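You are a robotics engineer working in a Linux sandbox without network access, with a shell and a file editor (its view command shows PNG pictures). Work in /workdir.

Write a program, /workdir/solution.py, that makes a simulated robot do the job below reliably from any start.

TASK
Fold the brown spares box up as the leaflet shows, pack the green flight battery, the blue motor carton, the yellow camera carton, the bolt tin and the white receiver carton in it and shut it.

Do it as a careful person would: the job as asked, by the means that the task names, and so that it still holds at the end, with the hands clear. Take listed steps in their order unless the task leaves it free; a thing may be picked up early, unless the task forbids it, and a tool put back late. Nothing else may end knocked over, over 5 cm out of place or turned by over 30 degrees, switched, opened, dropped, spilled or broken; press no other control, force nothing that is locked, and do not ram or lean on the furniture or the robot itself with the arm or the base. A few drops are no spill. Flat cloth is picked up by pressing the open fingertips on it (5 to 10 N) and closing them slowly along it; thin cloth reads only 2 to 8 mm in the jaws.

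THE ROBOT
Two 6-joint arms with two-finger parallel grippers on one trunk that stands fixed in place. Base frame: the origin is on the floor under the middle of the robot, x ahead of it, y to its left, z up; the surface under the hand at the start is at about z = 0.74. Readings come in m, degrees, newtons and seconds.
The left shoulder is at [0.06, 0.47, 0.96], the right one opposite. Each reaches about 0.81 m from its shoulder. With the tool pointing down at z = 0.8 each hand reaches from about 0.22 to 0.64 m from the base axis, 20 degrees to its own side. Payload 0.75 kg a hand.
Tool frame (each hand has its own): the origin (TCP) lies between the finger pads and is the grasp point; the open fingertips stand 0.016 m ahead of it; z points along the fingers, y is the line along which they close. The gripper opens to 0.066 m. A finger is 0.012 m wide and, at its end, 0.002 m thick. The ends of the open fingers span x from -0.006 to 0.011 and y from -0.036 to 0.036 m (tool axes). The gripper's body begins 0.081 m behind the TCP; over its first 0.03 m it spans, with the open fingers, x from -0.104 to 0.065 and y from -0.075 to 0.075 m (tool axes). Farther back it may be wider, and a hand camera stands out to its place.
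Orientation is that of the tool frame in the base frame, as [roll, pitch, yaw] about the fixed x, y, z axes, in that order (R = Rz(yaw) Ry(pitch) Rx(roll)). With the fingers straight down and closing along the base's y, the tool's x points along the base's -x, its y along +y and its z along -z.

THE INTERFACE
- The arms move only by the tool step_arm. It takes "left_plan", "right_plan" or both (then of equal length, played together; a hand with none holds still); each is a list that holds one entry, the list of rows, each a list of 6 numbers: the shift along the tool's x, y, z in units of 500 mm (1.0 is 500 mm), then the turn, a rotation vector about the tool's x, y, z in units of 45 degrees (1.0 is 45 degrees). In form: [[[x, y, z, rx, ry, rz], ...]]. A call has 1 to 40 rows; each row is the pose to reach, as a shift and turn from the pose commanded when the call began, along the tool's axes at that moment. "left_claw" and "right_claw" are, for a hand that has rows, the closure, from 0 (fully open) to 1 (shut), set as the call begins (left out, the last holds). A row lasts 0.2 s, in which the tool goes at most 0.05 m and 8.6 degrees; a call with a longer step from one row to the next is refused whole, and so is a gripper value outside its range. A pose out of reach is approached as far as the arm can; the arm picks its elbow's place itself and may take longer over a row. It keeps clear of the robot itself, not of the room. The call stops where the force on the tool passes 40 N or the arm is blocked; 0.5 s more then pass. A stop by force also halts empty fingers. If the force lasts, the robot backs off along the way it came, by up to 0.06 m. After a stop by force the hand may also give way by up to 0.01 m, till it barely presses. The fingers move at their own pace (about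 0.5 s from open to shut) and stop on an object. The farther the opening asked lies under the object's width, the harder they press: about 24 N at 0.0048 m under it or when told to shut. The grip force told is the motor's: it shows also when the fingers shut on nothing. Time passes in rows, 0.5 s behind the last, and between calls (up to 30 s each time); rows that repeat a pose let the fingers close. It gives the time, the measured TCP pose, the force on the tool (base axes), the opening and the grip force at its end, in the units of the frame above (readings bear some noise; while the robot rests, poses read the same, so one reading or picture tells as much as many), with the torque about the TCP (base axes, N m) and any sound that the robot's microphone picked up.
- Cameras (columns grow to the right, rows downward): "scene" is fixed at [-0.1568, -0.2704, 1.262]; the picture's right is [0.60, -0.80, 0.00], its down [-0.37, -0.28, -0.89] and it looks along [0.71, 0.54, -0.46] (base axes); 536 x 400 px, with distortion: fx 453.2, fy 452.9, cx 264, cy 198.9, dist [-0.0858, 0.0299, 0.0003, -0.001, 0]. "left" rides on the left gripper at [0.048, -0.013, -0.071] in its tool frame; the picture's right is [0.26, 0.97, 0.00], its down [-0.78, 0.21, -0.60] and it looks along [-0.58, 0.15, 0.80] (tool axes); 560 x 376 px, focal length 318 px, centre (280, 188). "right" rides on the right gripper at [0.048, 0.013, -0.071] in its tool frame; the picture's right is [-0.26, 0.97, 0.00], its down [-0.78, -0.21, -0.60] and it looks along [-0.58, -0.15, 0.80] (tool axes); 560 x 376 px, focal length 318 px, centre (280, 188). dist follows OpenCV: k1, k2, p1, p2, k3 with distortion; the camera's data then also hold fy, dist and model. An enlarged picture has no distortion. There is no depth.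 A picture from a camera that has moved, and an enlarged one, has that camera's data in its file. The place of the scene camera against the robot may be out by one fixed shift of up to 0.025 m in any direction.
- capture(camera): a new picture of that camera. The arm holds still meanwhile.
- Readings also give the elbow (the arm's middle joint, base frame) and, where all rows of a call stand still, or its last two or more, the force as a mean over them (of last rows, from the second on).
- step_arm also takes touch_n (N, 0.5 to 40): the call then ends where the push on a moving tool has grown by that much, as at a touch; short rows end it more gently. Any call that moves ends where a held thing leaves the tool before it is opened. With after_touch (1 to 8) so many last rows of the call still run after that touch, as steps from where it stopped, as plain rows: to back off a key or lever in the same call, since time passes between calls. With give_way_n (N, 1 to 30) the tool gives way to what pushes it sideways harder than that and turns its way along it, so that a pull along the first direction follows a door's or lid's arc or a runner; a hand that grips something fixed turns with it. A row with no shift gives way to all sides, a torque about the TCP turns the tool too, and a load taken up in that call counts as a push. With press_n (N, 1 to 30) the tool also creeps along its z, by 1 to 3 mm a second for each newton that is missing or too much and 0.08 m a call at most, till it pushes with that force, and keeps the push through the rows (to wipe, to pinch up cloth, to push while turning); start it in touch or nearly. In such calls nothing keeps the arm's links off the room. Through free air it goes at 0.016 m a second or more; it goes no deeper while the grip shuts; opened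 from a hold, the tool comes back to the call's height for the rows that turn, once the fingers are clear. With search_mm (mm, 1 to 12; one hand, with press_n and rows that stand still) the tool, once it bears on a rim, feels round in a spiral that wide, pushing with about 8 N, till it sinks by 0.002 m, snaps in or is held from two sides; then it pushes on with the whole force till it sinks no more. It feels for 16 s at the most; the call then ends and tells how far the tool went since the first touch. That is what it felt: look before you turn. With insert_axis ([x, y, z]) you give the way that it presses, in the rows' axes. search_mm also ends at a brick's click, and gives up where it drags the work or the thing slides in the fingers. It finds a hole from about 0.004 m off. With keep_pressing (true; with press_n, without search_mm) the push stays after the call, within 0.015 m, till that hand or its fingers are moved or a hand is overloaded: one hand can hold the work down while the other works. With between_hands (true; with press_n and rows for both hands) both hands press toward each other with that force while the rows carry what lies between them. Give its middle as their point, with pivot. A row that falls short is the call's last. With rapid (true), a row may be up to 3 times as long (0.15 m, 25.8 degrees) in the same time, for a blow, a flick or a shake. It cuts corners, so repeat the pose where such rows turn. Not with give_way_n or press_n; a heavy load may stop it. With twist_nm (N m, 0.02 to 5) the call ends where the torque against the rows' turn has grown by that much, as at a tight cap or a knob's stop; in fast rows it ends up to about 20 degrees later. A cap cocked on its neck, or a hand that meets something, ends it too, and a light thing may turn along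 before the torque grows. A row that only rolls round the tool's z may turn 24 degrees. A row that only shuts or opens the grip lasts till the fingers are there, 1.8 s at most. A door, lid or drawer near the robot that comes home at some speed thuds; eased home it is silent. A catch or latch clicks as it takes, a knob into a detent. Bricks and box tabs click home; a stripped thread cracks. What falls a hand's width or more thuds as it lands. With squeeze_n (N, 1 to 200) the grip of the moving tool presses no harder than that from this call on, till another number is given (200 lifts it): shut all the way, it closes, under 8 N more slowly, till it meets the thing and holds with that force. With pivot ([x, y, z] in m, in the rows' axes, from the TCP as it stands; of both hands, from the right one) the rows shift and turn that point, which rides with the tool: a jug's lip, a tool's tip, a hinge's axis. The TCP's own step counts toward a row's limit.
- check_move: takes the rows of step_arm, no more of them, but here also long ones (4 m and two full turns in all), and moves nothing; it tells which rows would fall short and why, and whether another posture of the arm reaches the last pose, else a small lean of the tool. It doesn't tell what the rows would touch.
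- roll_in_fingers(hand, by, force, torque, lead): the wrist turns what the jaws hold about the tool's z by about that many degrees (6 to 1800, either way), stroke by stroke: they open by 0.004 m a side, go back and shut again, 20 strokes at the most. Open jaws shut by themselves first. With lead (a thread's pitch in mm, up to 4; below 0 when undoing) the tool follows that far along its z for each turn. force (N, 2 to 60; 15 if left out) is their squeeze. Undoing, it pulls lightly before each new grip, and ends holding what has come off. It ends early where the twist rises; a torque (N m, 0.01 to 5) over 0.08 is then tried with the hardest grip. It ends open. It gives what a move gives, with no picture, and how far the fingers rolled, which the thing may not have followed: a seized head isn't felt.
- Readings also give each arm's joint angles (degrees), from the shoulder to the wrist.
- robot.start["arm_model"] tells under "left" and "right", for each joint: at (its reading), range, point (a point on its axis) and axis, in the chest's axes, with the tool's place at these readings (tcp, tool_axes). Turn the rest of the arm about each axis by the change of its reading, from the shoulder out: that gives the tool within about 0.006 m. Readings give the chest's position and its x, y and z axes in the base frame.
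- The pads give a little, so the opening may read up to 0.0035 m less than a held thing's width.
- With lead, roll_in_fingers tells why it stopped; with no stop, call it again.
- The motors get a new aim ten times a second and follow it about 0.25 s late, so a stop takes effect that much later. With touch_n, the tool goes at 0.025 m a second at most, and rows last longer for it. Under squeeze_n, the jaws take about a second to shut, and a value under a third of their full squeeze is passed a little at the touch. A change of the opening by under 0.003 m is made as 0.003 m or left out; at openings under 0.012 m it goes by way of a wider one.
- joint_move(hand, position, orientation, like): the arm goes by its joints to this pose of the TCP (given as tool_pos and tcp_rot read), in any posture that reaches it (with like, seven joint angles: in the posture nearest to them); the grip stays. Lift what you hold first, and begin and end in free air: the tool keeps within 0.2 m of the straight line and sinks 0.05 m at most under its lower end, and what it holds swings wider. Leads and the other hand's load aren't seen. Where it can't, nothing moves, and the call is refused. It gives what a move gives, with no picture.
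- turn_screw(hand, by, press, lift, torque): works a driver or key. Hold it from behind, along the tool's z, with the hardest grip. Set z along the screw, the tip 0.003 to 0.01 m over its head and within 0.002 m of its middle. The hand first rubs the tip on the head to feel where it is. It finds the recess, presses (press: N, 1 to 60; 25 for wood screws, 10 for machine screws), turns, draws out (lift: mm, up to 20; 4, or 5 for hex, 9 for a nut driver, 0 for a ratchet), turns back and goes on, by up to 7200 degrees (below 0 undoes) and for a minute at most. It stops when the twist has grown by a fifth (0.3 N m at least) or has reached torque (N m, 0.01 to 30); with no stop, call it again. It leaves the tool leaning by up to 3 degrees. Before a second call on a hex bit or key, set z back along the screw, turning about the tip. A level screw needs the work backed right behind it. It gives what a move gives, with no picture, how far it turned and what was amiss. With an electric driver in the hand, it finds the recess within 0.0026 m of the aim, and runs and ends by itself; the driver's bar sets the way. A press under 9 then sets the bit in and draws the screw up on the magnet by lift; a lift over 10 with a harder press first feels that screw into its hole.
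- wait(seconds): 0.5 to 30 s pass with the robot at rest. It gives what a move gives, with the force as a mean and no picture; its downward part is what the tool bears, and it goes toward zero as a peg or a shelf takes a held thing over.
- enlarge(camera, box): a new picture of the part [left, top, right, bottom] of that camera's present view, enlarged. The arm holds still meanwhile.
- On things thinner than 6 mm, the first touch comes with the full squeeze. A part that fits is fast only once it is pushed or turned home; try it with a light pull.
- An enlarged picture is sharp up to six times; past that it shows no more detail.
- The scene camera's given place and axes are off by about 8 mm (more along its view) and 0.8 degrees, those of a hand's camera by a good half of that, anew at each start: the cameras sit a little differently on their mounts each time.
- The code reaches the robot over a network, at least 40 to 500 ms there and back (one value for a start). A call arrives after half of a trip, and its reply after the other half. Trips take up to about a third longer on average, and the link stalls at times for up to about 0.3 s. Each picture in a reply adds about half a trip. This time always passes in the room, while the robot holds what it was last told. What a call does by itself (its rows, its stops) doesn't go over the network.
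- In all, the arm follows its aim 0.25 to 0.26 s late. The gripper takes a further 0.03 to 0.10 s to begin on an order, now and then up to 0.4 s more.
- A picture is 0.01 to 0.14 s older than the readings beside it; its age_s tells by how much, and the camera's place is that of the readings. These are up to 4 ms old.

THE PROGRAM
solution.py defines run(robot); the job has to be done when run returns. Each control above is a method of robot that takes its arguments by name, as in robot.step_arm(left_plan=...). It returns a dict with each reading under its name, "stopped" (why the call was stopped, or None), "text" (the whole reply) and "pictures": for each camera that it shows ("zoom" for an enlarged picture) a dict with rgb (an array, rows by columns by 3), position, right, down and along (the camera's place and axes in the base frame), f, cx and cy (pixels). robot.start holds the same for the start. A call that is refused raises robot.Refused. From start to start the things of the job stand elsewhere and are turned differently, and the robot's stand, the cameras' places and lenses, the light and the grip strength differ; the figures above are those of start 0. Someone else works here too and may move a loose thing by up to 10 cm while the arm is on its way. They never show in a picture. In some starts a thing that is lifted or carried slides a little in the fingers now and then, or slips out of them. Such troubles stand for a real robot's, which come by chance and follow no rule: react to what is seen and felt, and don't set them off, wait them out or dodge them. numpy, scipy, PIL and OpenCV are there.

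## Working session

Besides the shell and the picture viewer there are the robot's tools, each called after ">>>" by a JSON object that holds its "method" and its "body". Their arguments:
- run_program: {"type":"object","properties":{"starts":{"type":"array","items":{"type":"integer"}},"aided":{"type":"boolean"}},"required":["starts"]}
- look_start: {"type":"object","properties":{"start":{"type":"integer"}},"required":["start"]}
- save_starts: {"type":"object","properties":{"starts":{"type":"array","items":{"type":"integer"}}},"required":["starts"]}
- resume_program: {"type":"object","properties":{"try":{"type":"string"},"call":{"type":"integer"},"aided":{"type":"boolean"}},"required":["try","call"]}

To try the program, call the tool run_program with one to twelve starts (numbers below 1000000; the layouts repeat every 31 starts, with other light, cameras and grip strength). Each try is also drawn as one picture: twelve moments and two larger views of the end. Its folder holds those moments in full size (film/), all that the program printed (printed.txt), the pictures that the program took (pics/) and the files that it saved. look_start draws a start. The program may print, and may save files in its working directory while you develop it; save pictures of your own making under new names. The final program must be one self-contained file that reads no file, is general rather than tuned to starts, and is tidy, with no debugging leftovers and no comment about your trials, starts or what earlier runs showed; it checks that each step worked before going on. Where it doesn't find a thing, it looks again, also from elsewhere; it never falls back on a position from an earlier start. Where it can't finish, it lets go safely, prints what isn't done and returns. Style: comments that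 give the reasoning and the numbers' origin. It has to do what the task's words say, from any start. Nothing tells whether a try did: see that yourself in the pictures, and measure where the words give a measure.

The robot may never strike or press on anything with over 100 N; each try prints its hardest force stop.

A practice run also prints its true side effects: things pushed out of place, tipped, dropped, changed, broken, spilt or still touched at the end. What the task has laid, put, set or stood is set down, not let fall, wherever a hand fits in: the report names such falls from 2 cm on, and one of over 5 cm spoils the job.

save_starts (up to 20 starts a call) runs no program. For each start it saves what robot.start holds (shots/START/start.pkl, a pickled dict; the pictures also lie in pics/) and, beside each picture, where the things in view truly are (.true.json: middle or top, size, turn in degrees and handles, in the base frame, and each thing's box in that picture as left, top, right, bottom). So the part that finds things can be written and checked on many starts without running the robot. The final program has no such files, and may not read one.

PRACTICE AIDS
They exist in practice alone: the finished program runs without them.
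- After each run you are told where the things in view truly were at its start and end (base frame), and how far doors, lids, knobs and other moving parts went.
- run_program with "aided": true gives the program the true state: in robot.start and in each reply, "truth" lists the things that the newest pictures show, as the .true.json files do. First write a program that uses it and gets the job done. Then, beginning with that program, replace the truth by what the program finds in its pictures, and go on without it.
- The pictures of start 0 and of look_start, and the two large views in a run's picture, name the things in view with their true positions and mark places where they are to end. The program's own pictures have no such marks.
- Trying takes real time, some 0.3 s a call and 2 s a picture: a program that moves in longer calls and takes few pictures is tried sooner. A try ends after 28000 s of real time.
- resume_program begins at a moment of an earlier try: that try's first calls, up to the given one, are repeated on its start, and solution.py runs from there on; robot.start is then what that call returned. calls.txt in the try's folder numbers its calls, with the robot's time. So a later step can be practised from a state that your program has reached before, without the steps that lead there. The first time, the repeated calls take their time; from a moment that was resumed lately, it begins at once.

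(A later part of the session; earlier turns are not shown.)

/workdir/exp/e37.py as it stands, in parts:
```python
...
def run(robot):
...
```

```bash
cd /workdir
cat exp/e37.py exp/e38.py; grep -n "def raise_back" -B3 -A32 src_old1/fold_last.py; cat src/survey.py; sed -n 1,91p src/goods.py
```

```text
from dev import *
def run(robot):
    rig,x=restore(robot,'/workdir/runs/064_start6/ck_p.pkl'); CUR['corr']=x['corr']; rig.scene=x['scene']; L,R=rig.arms
    rig.call('capture',camera='scene'); box=box_true(rig); fr=box.crease('front wall'); st=Stance(L,fr,1,0)
    keys=sweep_keys(box,st); tuck=tuck_keys(box,st)
    st,e=best_stance([L],fr,keys+tuck,leans=(0,10,-10)); say(e,st.flip,st.lean)
    P=box.place[:3,3]+[0,0,.06]
    rig.swing(L,L.solve(st.at(*keys[0])),width=OPEN); rig.move(L,st.at(*keys[1]),step=.02); rig.call('capture',camera='scene')
    for i,k in enumerate(keys[2:]):
        rig.move(L,st.at(*k),step=.012,rest=0)
        if i in (0,5,11,12): note(rig,L,f'{i}')
    checkpoint('sw',rig,**x)
    for i,k in enumerate(tuck):
        rig.move(L,st.at(*k),step=.004,rest=0,width=k[4]*MM,squeeze_n=7,about=st.tip(-1,k[4])); note(rig,L,f't{i} {np.array(k[1:])}')
        if i in (4,7): snap(rig,'t',P,70)
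    k=(-1,*k[1:3],3,66); rig.move(L,st.at(*k),step=.004,rest=0,width=OPEN,squeeze_n=200); note(rig,L,'open')
    for a in (83,86,89,90.5):
        rig.move(L,st.at(-1,*on_lid(box,st,90,a,-40),3,66),step=.004,rest=1); note(rig,L,f'p{a}')
    snap(rig,'p',P,70)
    rig.move(L,shifted(L.goal,Z*.02),shifted(L.goal,Z*.17),step=.02); report(rig,'closed',pic=True); snap(rig,'end',P,70)
    rig.call('wait',seconds=10); report(rig,'closed',pic=True)
from dev import *
def run(robot):
    rig,x=restore(robot,'/workdir/runs/063_start6/ck_k.pkl'); CUR['corr']=x['corr']; rig.scene=x['scene']; L,R=rig.arms
    rig.look(R); tz=(CUR['corr']@on_table(.4,0,0,.74))[2,3]
    for name,(size,spot) in GOODS.items():
      for _ in range(5):
        rig.call('capture',camera='scene')
        box=box_true(rig); it=item_true(name); others=[item_true(n) for n in GOODS if n!=name]+panel_blocks(box); rnd=name=='bolt tin'
        goal=box.place@on_table(spot[0]*MM,spot[1]*MM,np.pi/2*(name[0]=='w'),CARD)
        G=grips(it.size,rnd); c=[grip_ease(L,g,goal,others,tz,.012) for g in G]
        if rnd: opts=[(min(c[k],grip_ease(L,g,pose(spin(2,t),it.place[:3,3]),others,tz,.02)),k,t) for k,g in enumerate(G) if c[k]>max(c)-6 for t in np.radians(range(0,360,30))]
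        else: opts=[(min(c[k],grip_ease(L,g,it.place,others,tz,.02)),k,None) for k,g in enumerate(G)]
        s,k,t=max(opts,key=lambda o:o[0])
        if s>8:
            pick(rig,L,G[k],it.place if t is None else pose(spin(2,t),it.place[:3,3]),others)
            if L.width>.02:
                put(rig,L,G[k],shifted(goal,Z*.002),others,.09); rig.look(L); irep(rig,name); break
            rig.swing(L,PARK,width=OPEN); continue
        a=[grip_ease(R,g,it.place,others,tz,.02) for g in G]
        best=None
        for yaw in range(0,360,30):
            mid=on_table(.37,.02,np.radians(yaw),tz)
            i=max((min(a[k],grip_ease(R,g,mid,others,tz,.012))-30*(apply(mid@g.pose,-Z*.2)[0]<.3),k) for k,g in enumerate(G) if a[k]>max(a)-6)
            j=max((min(c[k],grip_ease(L,g,mid,others,tz,.02)),k) for k,g in enumerate(G) if c[k]>max(c)-6)
            s=min(i[0],j[0])+.1*(i[0]+j[0])
            if best is None or s>best[0]: best=(s,mid,G[i[1]],G[j[1]],yaw,i[0],j[0])
        s,mid,gr,gl,*info=best
        pick(rig,R,gr,shifted(it.place,Z*.004),others); put(rig,R,gr,shifted(mid,Z*.004),others,.05); rig.swing(R,PARK)
    checkpoint('p',rig,**x)
310-    pass
311-
312-
313:def raise_back(rig, arm, box):
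314-    """Tip the box over its back hinge while the table holds the lid."""
315-    pivot, axis = box.crease("back wall")[:3, 3], box.place[:3, 0]
316-
317-    def poses(flip, lean):
318-        st = Stance(arm, box.crease("front wall"), flip, lean)
319-        held = st.at(0, -3.2, 16, 0, 30)
320-        return [st.at(0, -3.2, 75, 0, 30)] + [shifted(hinge(pivot, axis, -a) @ held, Z * 3 * MM * min(a, 1)) for a in range(0, 91, 10)]
321-
322-    score, *way = max((ease(arm, poses(f, a)) - abs(a) / 5, f, a) for f in (1, -1) for a in range(-40, 41, 10))
323-    above, *turn = poses(*way)
324-    rig.swing(arm, arm.solve(above), width=30 * MM)
325-    rig.move(arm, turn[0], step=0.015, rest=0)
326-    rig.grip(arm, 0, rows=4, squeeze_n=200)
327-    note(rig, arm, f"held {score:.0f} {way}")
328-    for part in (turn[1:4], turn[4:7], turn[7:]):
329-        rig.move(arm, *part, step=0.02)
330-        note(rig, arm, "up")
331-    snap(rig, 'up', box.place[:3, 3] + [0, -.1, .05], 130)
332-    rig.move(arm, *turn[-2::-1], step=0.02)
333-    note(rig, arm, "down")
334-    rig.grip(arm, 30 * MM, rows=1, squeeze_n=200)
335-    rig.move(arm, above, step=0.02, rest=0)
from bench import *
# ---------------------------------------------------------------- looking round

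def survey_poses(arm, blank, seed, count=7):
    """Views of the blank that lie far apart in the joints, so that each zero error shows."""
    rng, found = np.random.default_rng(seed), []
    rim = apply(blank, rim_points(OUTLINE)[0])
    for _ in range(1500):
        target = apply(blank, [0, rng.uniform(-0.05, 0.22), 0])
        eye = target + rng.uniform([-0.2, -0.35, 0.2], [0.1, 0.35, 0.34])
        T = viewpoint(arm, eye, target, rot(Z, rng.uniform(0, 360)) @ X)
        q = arm.solve(T)
        if (arm.margin(q) > 8 and abs(q[3]) < 1.2 and T[2, 2] < -0.55 and T[2, 3] > blank[2, 3] + 0.13
                and 0.29 < T[0, 3] < 0.52 and apply(T, [-0.11, 0, -0.1])[0] < 0.6):
            p = apply(inv(T @ arm.mount), rim)
            # The fingers hide the picture's lower corners.
            clear = (p[:, 2] > 0) & (np.abs(p[:, 0]) < 0.8 * p[:, 2]) & (np.abs(p[:, 1]) < 0.55 * p[:, 2])
            clear &= (p[:, 1] < -0.2 * p[:, 2]) | (np.abs(p[:, 0]) < 0.35 * p[:, 2])
            found.append((clear.sum(), q))
    found = [q for _, q in sorted(found, key=lambda f: -f[0])[:max(2 * count, len(found) // 2)]]
    chosen = found[:1]
    while len(chosen) < min(count, len(found)):
        chosen.append(max(found, key=lambda q: min(np.linalg.norm((q - c) * [2, 2, 1, 1.5, 1.5, 0.7]) for c in chosen)))
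    return sorted(chosen, key=lambda q: q[5])


def survey(bench):
    """Find the blank, calibrate both arms on it, find the goods and map the table."""
    rig, flat, ground = bench.rig, Box(np.eye(4)), bench.ground
    for arm in rig.arms:
        rig.jump(arm, PARK)
    blank, share = ground.find(flat, [rig.look()])
    for attempt in range(3):
        if attempt or share < 0.4:  # look for it with the hands' cameras
            shots = []
            for arm in rig.arms:
                for turn in (-25, 15, 50):
                    rig.swing(arm, PARK + np.radians([turn, -10, 0, 0, -25, 0]), width=OPEN)
                    shots.append(rig.look(arm))
                rig.swing(arm, PARK)
            blank = ground.find(flat, shots)[0]
        shots = {arm: [] for arm in rig.arms}
        for arm in rig.arms:
            for q in survey_poses(arm, blank, attempt):
                rig.swing(arm, q, width=OPEN)
                shot = rig.look(arm)
                shots[arm].append(shot | {"blank": ground.find(flat, [shot], blank)[0]})
            rig.swing(arm, PARK)
        blank, counts, misfit = calibrate(shots, blank)
        if min(counts.values()) >= 4 and misfit < 1.3:
            break
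        for arm in rig.arms:
            arm.zero, arm.seat, arm.mount = np.zeros(6), np.eye(4), arm.told_mount
    else:
        raise Trouble("the flat box was not found")
    bench.box, bench.ground = Box(blank), Ground(blank[2, 3])
    for arm in rig.arms:
        for shot in shots[arm]:
            bench.ground.add(shot | {"pose": arm.true(shot["q"]) @ arm.mount}, bench.box)
    bench.ground.clear(bench.box)
    bench.ground.update()
    bench.seek(GOODS)
    bench.ground.update(bench.goods.values())
    bench.travel(rig.right, PARK)
from track import *
# ---------------------------------------------------------------- finding the goods

class Block:
    """Something box-shaped that stands on its 'place'."""

    def __init__(self, place, size):
        self.place, self.size = place, np.array(size, float)

    def distance(self, points):
        d = np.abs(apply(inv(self.place), points) - self.size * Z / 2) - self.size / 2
        return np.linalg.norm(np.maximum(d, 0), axis=-1) + np.minimum(d.max(-1), 0)


# Length, width and height (mm) as pictures show them, and the paint: the range of its hue (degrees)
# and its least saturation; None for white or bare metal.
TIN = "bolt tin"
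GOODS = {
    "green flight battery": ((75, 34, 29), (95, 158, 0.22)),
    "blue motor carton": ((44, 44, 27), (205, 248, 0.42)),
    "yellow camera carton": ((50, 36, 26), (42, 68, 0.53)),
    TIN: ((45, 45, 20), None),
    "white receiver carton": ((42, 30, 20), None),
}
BOARD = 6 * MM  # thickness of the wooden board that they come on


def is_round(name, size):
    return name == TIN and size[0] == size[1]


def paint(shot, hue):
    """1 where a picture has this hue; for None, where it is grey and brighter than the table, as
    the tops of the tin (1.3 to 1.5 times) and of the white carton (1.6) are."""
    if hue is None:
        light, brown, tint = colours(shot)
        return np.float32(np.clip((light - 1.1) / 0.16, 0, 1) * (np.abs(brown) < 0.05) * (np.abs(tint) < 0.06))
    h, s, v = cv2.split(cv2.cvtColor(np.float32(cv2.GaussianBlur(shot["rgb"], (3, 3), 0)), cv2.COLOR_RGB2HSV))
    return np.float32((h > hue[0]) & (h < hue[1]) & (s > hue[2]) & (v > 50))


def match(shot, name, size, foot, around, reach, cell, headings):
    """Lay the picture on a level plane through the thing and slide its outline over that, up to
    'reach' from 'around'. A coloured thing shows its sides too, a bright one only its top.
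    Returns the share of the outline that is filled, less that of a rim round it, and the place."""
    hue, half = GOODS[name][1], int(0.06 / cell)
    steps = np.arange(-int(reach / cell) - half, int(reach / cell) + half + 1) * cell
    level = foot + size[2] * (1 if hue is None else 0.5)
    plane = np.dstack(np.meshgrid(around[0] + steps, around[1] + steps, level, indexing="ij"))
    points = apply(inv(shot["pose"]), plane)
    uv = pixels(shot, points)
    seen = in_view(shot, uv) & (points[..., 2] > 0.05)

    def disc(diameter):
        return cv2.getStructuringElement(cv2.MORPH_ELLIPSE, (int(diameter / cell) | 1,) * 2)

    # The print leaves holes and notches in the paint; the hull of each small patch is free of them.
    image = sample(paint(shot, hue) * shot["open"], uv) * seen
    image = cv2.morphologyEx(np.uint8(image > 0.35), cv2.MORPH_CLOSE, disc(0.008))
    for patch in cv2.findContours(image, cv2.RETR_EXTERNAL, cv2.CHAIN_APPROX_SIMPLE)[0]:
        if cv2.minEnclosingCircle(patch)[1] * cell < 0.06:
            cv2.fillConvexPoly(image, cv2.convexHull(patch), 1)
    ray = np.r_[around[:2], level] - shot["pose"][:3, 3]
    aside = ray[:2] / ray[2] * (foot + size[2] - level)
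    circle = is_round(name, size)
    angles = np.radians(range(0, 360, 10) if circle else range(45, 360, 90))
    outline = np.c_[np.cos(angles), np.sin(angles)] * size[:2] / (2 if circle else np.sqrt(2))
    found = []
    for heading in headings[:1] if circle else headings:
        corners = outline @ spin(2, heading)[:2, :2].T
        cells = np.vstack([corners + aside, corners - aside])[:, ::-1] / cell + half
        inside = cv2.fillConvexPoly(np.zeros((2 * half + 1,) * 2, np.uint8), cv2.convexHull(np.int32(cells * 16)), 1, shift=4)
        rim = cv2.dilate(inside, disc(0.014)) - inside
        fits = cv2.matchTemplate(np.float32(image), np.float32(inside / inside.sum() - rim / rim.sum()), cv2.TM_CCORR)
        found.append((fits.max(), heading, np.unravel_index(fits.argmax(), fits.shape)))
    share, heading, (i, j) = max(found)
    return share, on_table(*plane[i + half, j + half, :2], heading, foot)


def spot(shot, name, size, table, around, reach):
    """How well the thing fits anywhere within 'reach' of 'around', and the thing as it lies there."""
    _, place = match(shot, name, size, table, around, reach, 3 * MM, np.radians(range(0, 180, 15)))
    angles = np.radians(range(0, 360, 10))
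    ring = apply(place, np.c_[np.cos(angles), np.sin(angles), 0 * angles] * (size / 2 + 0.012))
    foot = table + BOARD * ((sample(evidence(shot), pixels(shot, apply(inv(shot["pose"]), ring))[None]) > 0.5).mean() > 0.3)
    share, place = match(shot, name, size, foot, place[:3, 3], 0.012, MM, np.radians(range(0, 180, 3)))
    for other, (its_size, hue) in GOODS.items():  # the tin and the white carton differ in shape only
        if hue == GOODS[name][1] and other != name:
            if match(shot, other, np.array(its_size) * MM, foot, place[:3, 3], 0.008, MM, np.radians(range(0, 180, 6)))[0] > share:
                return 0.0, None
    return share, Block(place, size)
```

```bash
cd /workdir; cat src/track.py; grep -n "class Ground" -A75 src/*.py | cut -d- -f3- | head -5; ls exp | tail -30; grep -l "tuck_keys" exp/*.py
```

```text
from box import *
# ---------------------------------------------------------------- finding the box

def colours(shot):
    """Brightness as a share of the table's, brownness beyond the table's, and tint (how far green
    lies under the mean of red and blue). The table is what is grey and not dark."""
    if "colours" not in shot:
        rgb = cv2.GaussianBlur(shot["rgb"].astype(np.float32), (3, 3), 0)
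        light = rgb.sum(2)
        brown, tint = (rgb @ np.float32([[1, 1], [0, -2], [-1, 1]]) / (light[..., None] + 60)).transpose(2, 0, 1)
        grey = (np.abs(brown - 0.01) < 0.07) & (np.abs(tint) < 0.04) & (light > 200) & (shot["open"] > 0)
        level = np.percentile(brown[grey], 35) if grey.any() else 0.0
        grey &= np.abs(brown - level) < 0.02
        shot["colours"] = light / (np.median(light[grey]) if grey.any() else 350.0), brown - np.float32(level), tint
    return shot["colours"]


def evidence(shot):
    """+1 where a picture shows card or wood, -1 where it shows something grey like the table, 0 at
    the robot and at all that has a colour. Under any lamp card is 0.13 browner than the table."""
    if "evidence" not in shot:
        light, brown, tint = colours(shot)
        known = (light > np.where(brown > 0.06, 0.25, 0.5)) & (np.abs(tint + 0.01) < 0.06) & (np.abs(brown - 0.08) < 0.14)
        shot["evidence"] = np.float32(np.clip((brown - 0.06) / 0.03, -1, 1) * known * shot["open"])
    return shot["evidence"]


class Ground:
    """The table from above, in cells of 5 mm."""

    CELL = 5 * MM
    LOW = np.array([0.1, -0.7])
    SHAPE = (160, 320)
    EDGE = 0.32  # the table's near edge lies before this x, wherever the robot stands

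    def __init__(self, height):
        self.height = height
        self.points = np.dstack([np.indices(self.SHAPE).transpose(1, 2, 0) * self.CELL + self.LOW,
                                 np.full(self.SHAPE, height)])
        self.votes = np.zeros(self.SHAPE + (3,), np.float32)  # seen at all, as table, as wood

    def drape(self, shot, image):
        """An image of this camera, laid on the table; 0 where the camera does not look."""
        points = apply(inv(shot["pose"]), self.points)
        uv = pixels(shot, points)
        seen = in_view(shot, uv) & (points[..., 2] > 0.6 * np.linalg.norm(points, axis=2))
        return (sample(image, uv).T * seen.T).T

    def find(self, box, shots, near=None):
        """Slide and turn the box's outline over the pictures. Returns its best place and the
        share of the outline and of a grey rim round it that fits there."""
        seen = np.float32(np.clip(sum(self.drape(s, evidence(s)) for s in shots), -1, 1))
        headings, allowed = np.radians(range(0, 360, 3)), 1
        if near is not None:
            headings = heading_of(near) + np.radians(range(-9, 10, 3))
            allowed = np.linalg.norm(self.points - near[:3, 3], axis=2) < 0.09
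        slabs, found = Box(np.eye(4), box.angle).slabs(), []
        for heading in headings:
            inside = np.zeros((161, 161), np.uint8)
            for slab in slabs:
                cells = (slab @ spin(2, heading).T)[:, 1::-1] / self.CELL + 80
                cv2.fillConvexPoly(inside, cv2.convexHull(np.int32(cells * 16)), 1, shift=4)
            rim = np.ones((11, 11))
            stencil = (2 * np.float32(inside) - cv2.dilate(inside, rim)) * (1 - 0.7 * np.float32(cv2.erode(inside, rim)))
            fits = cv2.filter2D(seen, -1, stencil / np.abs(stencil).sum(), borderType=cv2.BORDER_CONSTANT) * allowed
            found.append((fits.max(), heading, np.unravel_index(fits.argmax(), fits.shape)))
        share, heading, cell = max(found)
        return pose(spin(2, heading), self.points[cell]), share

    def add(self, shot, box):
        """Count what a picture shows of each cell; the box hides what lies behind it."""
        light, brown, tint = colours(shot)
        grey = (np.abs(brown) < 0.035) & (np.abs(tint) < 0.035) & (np.abs(light - 0.95) < 0.42)
        shown = shot["open"] * (1 - cv2.dilate(painted(shot, box.slabs()), np.ones((7, 7))))
        self.votes += self.drape(shot, np.float32(np.dstack([shown, shown * grey, shown * (evidence(shot) > 0.5)])))

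    def clear(self, box):
        """Under the box and just round it there is nothing else."""
        under = np.zeros(self.SHAPE, np.uint8)
        for slab in box.slabs():
            cv2.fillConvexPoly(under, cv2.convexHull(np.int32((slab[:, :2] - self.LOW)[:, ::-1] / self.CELL + 0.5)), 1)
        self.votes[cv2.dilate(under, np.ones((5, 5))) > 0] = 99, 99, 0

    def update(self, goods=()):
        """How far each cell lies from all that is on the table ('to_things'), and from all but the
        goods and the board that they stand on ('to_tall'). What was not seen counts as a thing."""
        seen, grey, wood = self.votes.transpose(2, 0, 1)
        x = self.points[..., 0]
        bare = (grey > 0.45 * seen + 0.1) | (x < self.EDGE)
        under = np.zeros(self.SHAPE, bool)
        for thing in goods:
            under |= thing.distance(self.points) < 0.025
        parts = cv2.connectedComponents(np.uint8((wood > 0.45 * seen + 0.1) | under))[1]
        self.board = np.isin(parts, parts[under]) & ~bare

        def distance(free):
            things = cv2.morphologyEx(np.uint8(~free), cv2.MORPH_OPEN, np.ones((3, 3)))
            return (cv2.distanceTransform(1 - things, cv2.DIST_L2, 5) - cv2.distanceTransform(things, cv2.DIST_L2, 5)) * self.CELL

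        self.to_things, self.to_tall = distance(bare), distance(bare | self.board)

    def at(self, cells, points):
        i = np.clip(np.rint((points[..., :2] - self.LOW) / self.CELL).astype(int), 0, np.array(self.SHAPE) - 1)
        return cells[i[..., 0], i[..., 1]]


def outline_edges(box, shot, reach):
    """For each panel, the edges that the camera sees against the table. Of a cut edge's two
    corners, that one counts whose one face is turned to the camera and the other away."""
    cover, found, expected = np.float32(painted(shot, box.slabs())), {}, 0
    for name, panel in PANELS.items():
        view = inv(shot["pose"]) @ box.frame(name)
        eye, outward = inv(view)[:3, 3], np.cross(panel.along, Z)
        upper = (eye[2] > CARD / 2) != (((eye - panel.rim) * outward).sum(1) > 0)
        points, outward = panel.rim + np.outer(upper, Z) * CARD, outward + np.outer(2 * upper - 1, Z)
        uv, n = normals(shot, view, points, panel.along, outward)
        beyond = uv[:, None] + np.array([2.5, 6])[:, None] * n[:, None]
        free = (sample(cover, beyond).sum(1) == 0) & in_view(shot, uv, 8) & (apply(view, points)[:, 2] > 0.05)
        free &= sample(shot["open"], beyond).all(1)
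        if free.any():
            found[name] = card_edges(shot, view, points[free], panel.along[free], outward[free], reach)
            expected += (sample(evidence(shot), beyond[free])[:, 1] != 0).sum()
    return found, expected


def refit(box, shots, loose):
    """Fit the box's place and the creases {name: (least, most)} to pictures; all other bent creases
    may give a little. Returns the share of its outline that the pictures bear out, and the box."""
    names, known = [name for name in PANELS if name in loose or box.angle[name]], box.angle
    views = [inv(shot["pose"]) for shot in shots]
    for reach in (26, 13, 6, 3):
        if reach in (26, 6):
            for name, (least, most) in loose.items():
                trials = [box.bent({name: a}) for a in np.arange(least, most + 1, 3.0)]
                box = max(trials, key=lambda b: sum(np.vdot(np.float32(painted(s, b.slabs())), evidence(s)) for s in shots)
                          - 3 * abs(b.angle[name] - box.angle[name]))
        found = [outline_edges(box, shot, reach) for shot in shots]
        prior = np.array([(box if name in loose else Box(box.place, known)).angle[name] for name in names])
        doubt = np.array([8 if name in loose else 1 for name in names])  # degrees, for the cost of a pixel

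        def moved(x):
            return Box(box.place @ on_table(x[0] * 0.01, x[1] * 0.01, x[2] * 0.07, 0), known | dict(zip(names, prior + doubt * x[3:])))

        def offsets(b):
            return np.concatenate([[]] + [e.misfit(view @ b.frame(name)) for view, (edges, _) in zip(views, found)
                                          for name, e in edges.items()])

        def misfit(x):
            scale = max(0.7, reach / 6)
            off = offsets(moved(x)) / scale
            return np.r_[x, scale * np.sign(off) * np.sqrt(np.log1p(off ** 2))]

        box = moved(least_squares(misfit, np.zeros(3 + len(names)), max_nfev=8, ftol=1e-3).x)
    return (np.abs(offsets(box)) < 1.6).sum() / max(sum(expected for _, expected in found), 60), box
src/track.py:28:class Ground:
    """The table from above, in cells of 5 mm."""

    CELL = 5 * MM
    LOW = np.array([0.1, -0.7])
e36.py
e37.py
e38.py
e39.py
e4.py
e40.py
e41.py
e42.py
e43.py
e44.py
e45.py
e46.py
e47.py
e5.py
e6.py
e7.py
e8.py
e9.py
kin_old.py
o1.py
o2.py
o3.py
o4.py
o5.py
o6.py
o7.py
o8.py
off.py
rectall.py
t1.py
exp/e37.py
```

```bash
cd /workdir; W=190 ./lg 066 6; W=190 ./lg 065 6 | head -8; W=190 ./lg 058 6 | tail -12
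```

```text
[691 1099s] t0 [-69.5 118.8 -2. 64.7] w=65.9 err=[ 0.9 0.5 -0.1] tip=[ -0.6 -55.1 119.1]: FW=90 IW=94 LLW=87 LS=89 L=59 LF=69 RFE=90 RLW=87 WT=85 box 426,433,1 -177.0
[692 1100s] t1 [-68.1 114.7 -8.9 59.5] w=59.3 err=[ 0.7 1.3 -0.2] tip=[ -0.5 -54.4 111.4]: FW=90 IW=94 LLW=87 LS=89 L=62 LF=80 RFE=90 RLW=87 WT=85 box 426,433,1 -177.0
[693 1102s] t2 [-65.9 111. -16.1 53. ] w=51.1 err=[ 0.1 2.3 -0.4] tip=[ -0.7 -54.1 104.8]: FW=90 IW=94 LLW=87 LS=89 L=65 LF=92 RFE=90 RLW=87 WT=85 box 425,432,1 -177.0
[694 1104s] t3 [-63.8 107.2 -23.1 46.2] w=44.9 err=[ 0.4 1.8 -0.3] tip=[ -1.1 -53. 99.3]: FW=90 IW=94 LLW=87 LS=89 L=70 LF=99 RFE=90 RLW=87 WT=85 box 425,431,1 -177.0
[695 1105s] t4 [-61.9 100.6 -28.2 41.9] w=42.1 err=[1.1 2.7 0.5] tip=[ -1.3 -55.3 92.7]: FW=90 IW=94 LLW=87 LS=89 L=74 LF=99 RFE=90 RLW=87 WT=85 box 426,428,1 -177.0
[697 1106s] t5 [-58.8 91.7 -30.2 42.4] w=42.5 err=[ 0.4 1.7 -0.1] tip=[ -0.5 -59. 82.4]: FW=90 IW=94 LLW=87 LS=89 L=77 LF=97 RFE=90 RLW=87 WT=85 box 426,427,1 -177.0
[698 1107s] t6 [-56.8 84.9 -31. 43.3] w=42.5 err=[0.4 1.3 0.2] tip=[ -0.5 -60.9 75.4]: FW=90 IW=94 LLW=87 LS=89 L=80 LF=95 RFE=90 RLW=87 WT=85 box 426,427,1 -177.0
[699 1108s] t7 [-55.2 78. -31.8 44.2] w=42.1 err=[-0.9 0.6 -1.9] tip=[ 0.1 -63.4 66.1]: FW=90 IW=94 LLW=88 LS=89 L=83 LF=92 RFE=90 RLW=88 WT=85 box 425,425,1 -177.0
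[701 1113s] open w=65.9 err=[1.9 0.5 0. ] tip=[ -2.3 -69.2 81.3]: FW=89 IW=93 LLW=88 LS=89 L=83 LF=92 RFE=90 RLW=88 WT=86 box 425,433,1 -177.0
[702 1114s] p83 w=65.9 err=[ 1. -0.4 0.2] tip=[ -1.4 -72.5 72.1]: FW=89 IW=93 LLW=88 LS=89 L=85 LF=92 RFE=90 RLW=88 WT=86 box 425,433,1 -177.0
[703 1116s] p86 w=65.9 err=[-0. 0.1 -0.5] tip=[ -0.2 -73.7 64.6]: FW=89 IW=93 LLW=88 LS=89 L=88 LF=91 RFE=90 RLW=88 WT=86 box 425,433,1 -177.0
[704 1117s] p89 w=65.9 err=[ 0.2 -0.1 0.1] tip=[ -0.4 -73.9 58.2]: FW=89 IW=93 LLW=88 LS=89 L=91 LF=89 RFE=90 RLW=88 WT=86 box 425,433,1 -177.0
[705 1118s] p90.5 w=65.9 err=[ 0.3 0.1 -0. ] tip=[ -0.6 -74.2 54.5]: FW=89 IW=93 LLW=88 LS=89 L=92 LF=88 RFE=90 RLW=88 WT=86 box 425,433,1 -177.0
[708 1121s] closed: FW=89 IW=93 LLW=88 LS=89 L=92 LF=88 RFE=90 RLW=88 WT=86 box 425,433,1 -177.0
[711 1132s] closed: FW=89 IW=93 LLW=88 LS=89 L=92 LF=88 RFE=90 RLW=88 WT=86 box 425,433,1 -177.0
20.0 1 0
[678 1081s] 0 w=65.9 err=[ 0.1 -0.4 1.3] tip=[ 0.4 253.8 91.4]: BW=25 LBE=82 LLW=83 LS=89 L=4 LF=64 RBE=82 RLW=82 RS=89 box 426,432,1 -177.0
[683 1088s] 5 w=65.9 err=[ 0.7 -1.1 1.9] tip=[ -0.6 65.2 205.3]: BW=78 LBE=89 LLW=83 LS=89 L=13 LF=64 RBE=89 RLW=82 WT=85 box 426,433,1 -177.0
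[689 1096s] 11 w=65.9 err=[ 0.6 -1. 0.9] tip=[ -0.5 -66. 150.9]: FW=90 IW=94 LLW=87 LS=89 L=56 LF=64 RFE=90 RLW=87 WT=85 box 426,433,1 -177.0
[690 1097s] 12 w=65.9 err=[0.6 0.7 0.6] tip=[ -0.6 -54.7 127.5]: FW=90 IW=94 LLW=87 LS=89 L=58 LF=64 RFE=90 RLW=87 WT=85 box 426,433,1 -177.0
CHECKPOINT sw 690
[691 1099s] t0 [-68.6 118.8 -1.1 65.4] w=65.9 err=[0.4 0.2 0.3] tip=[ -0.4 -55.4 119.9]: FW=90 IW=94 LLW=87 LS=89 L=59 LF=67 RFE=90 RLW=87 WT=85 box 426,433,1 -177.0
[692 1101s] t1 [-66.3 114.8 -7.6 60.6] w=60.1 err=[1.1 0.6 0.1] tip=[ -1.1 -55.4 112.3]: FW=90 IW=94 LLW=87 LS=89 L=61 LF=77 RFE=90 RLW=87 WT=85 box 426,433,1 -177.0
[509 848s] set w=33.5 F=[-2. -1. 4.] tip=[-29.4 -36.8 11.7]: BW=25 FW=90 IW=94 LBE=82 LS=89 L=4 RBE=82 RS=89 WT=85 box 410,436,1 178.0
[512 851s] green flight battery: [0.441, 0.472, 0.757] yaw 178.0 tilt 0 in box [-30.1 -37.1 3. ]
[512 851s] : BW=25 FW=90 IW=94 LBE=82 LLW=82 LS=89 RBE=82 RS=89 WT=85 box 410,436,1 178.0
blue motor carton [0, 28.0, (22.59937871631375)] 270 0 180 0
[515 863s] gripped w=43.3 F=[2. 6. 6.] tip=[ 42.1 521.7 9. ]: FW=90 IW=94 LBE=82 LS=89 RBE=82 RS=89 WT=85 box 410,436,1 178.0
 TXT 517 right hand out of reach, approached as far as the arm can: row 9 (row 9: joint 6 at its end (1 is at the shoulder); short by 0.007 m and 9.0 degrees)
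[518 868s] near w=43.3 F=[2. 0. 3.] tip=[ 44.6 468.1 11.7]: FW=90 IW=94 LBE=82 LS=89 LF=101 RBE=82 RS=89 WT=85 box 410,436,1 178.0
[519 869s] set w=43.3 F=[ -7. -12. 9.] tip=[ 42.6 467.1 8.9]: FW=90 IW=94 LBE=82 LS=89 LF=101 RBE=82 RS=89 WT=85 box 410,436,1 178.0
 TXT 522 right hand out of reach, approached as far as the arm can: row 1 (row 1: joint 6 at its end (1 is at the shoulder); short by 0.021 m and 4.0 degrees)
[523 873s] blue motor carton: [0.354, -0.023, 0.757] yaw -37.0 tilt 8 in box [ 40.8 460.7 0. ]
 STOP 524 row 26 (left hand): the arm was blocked (arm near the other
 TXT 524 left hand out of reach, approached as far as the arm can: row 26 (row 26: the arm would meet the other arm; short by 0.019 m and 7.0 degrees)
```

```bash
cd /workdir && cat parts.txt && wc -l src/*.py
```

```text
src/kin.py src/lens.py src/arm.py src/see.py src/box.py src/track.py src/goods.py src/bench.py src/survey.py src/fold.py
  278 src/arm.py
  193 src/bench.py
   56 src/blank.py
   74 src/box.py
  464 src/fold.py
   91 src/goods.py
  134 src/kin.py
   34 src/lens.py
  110 src/pack.py
  164 src/see.py
   30 src/shut.py
   64 src/survey.py
  154 src/track.py
 1846 total
```

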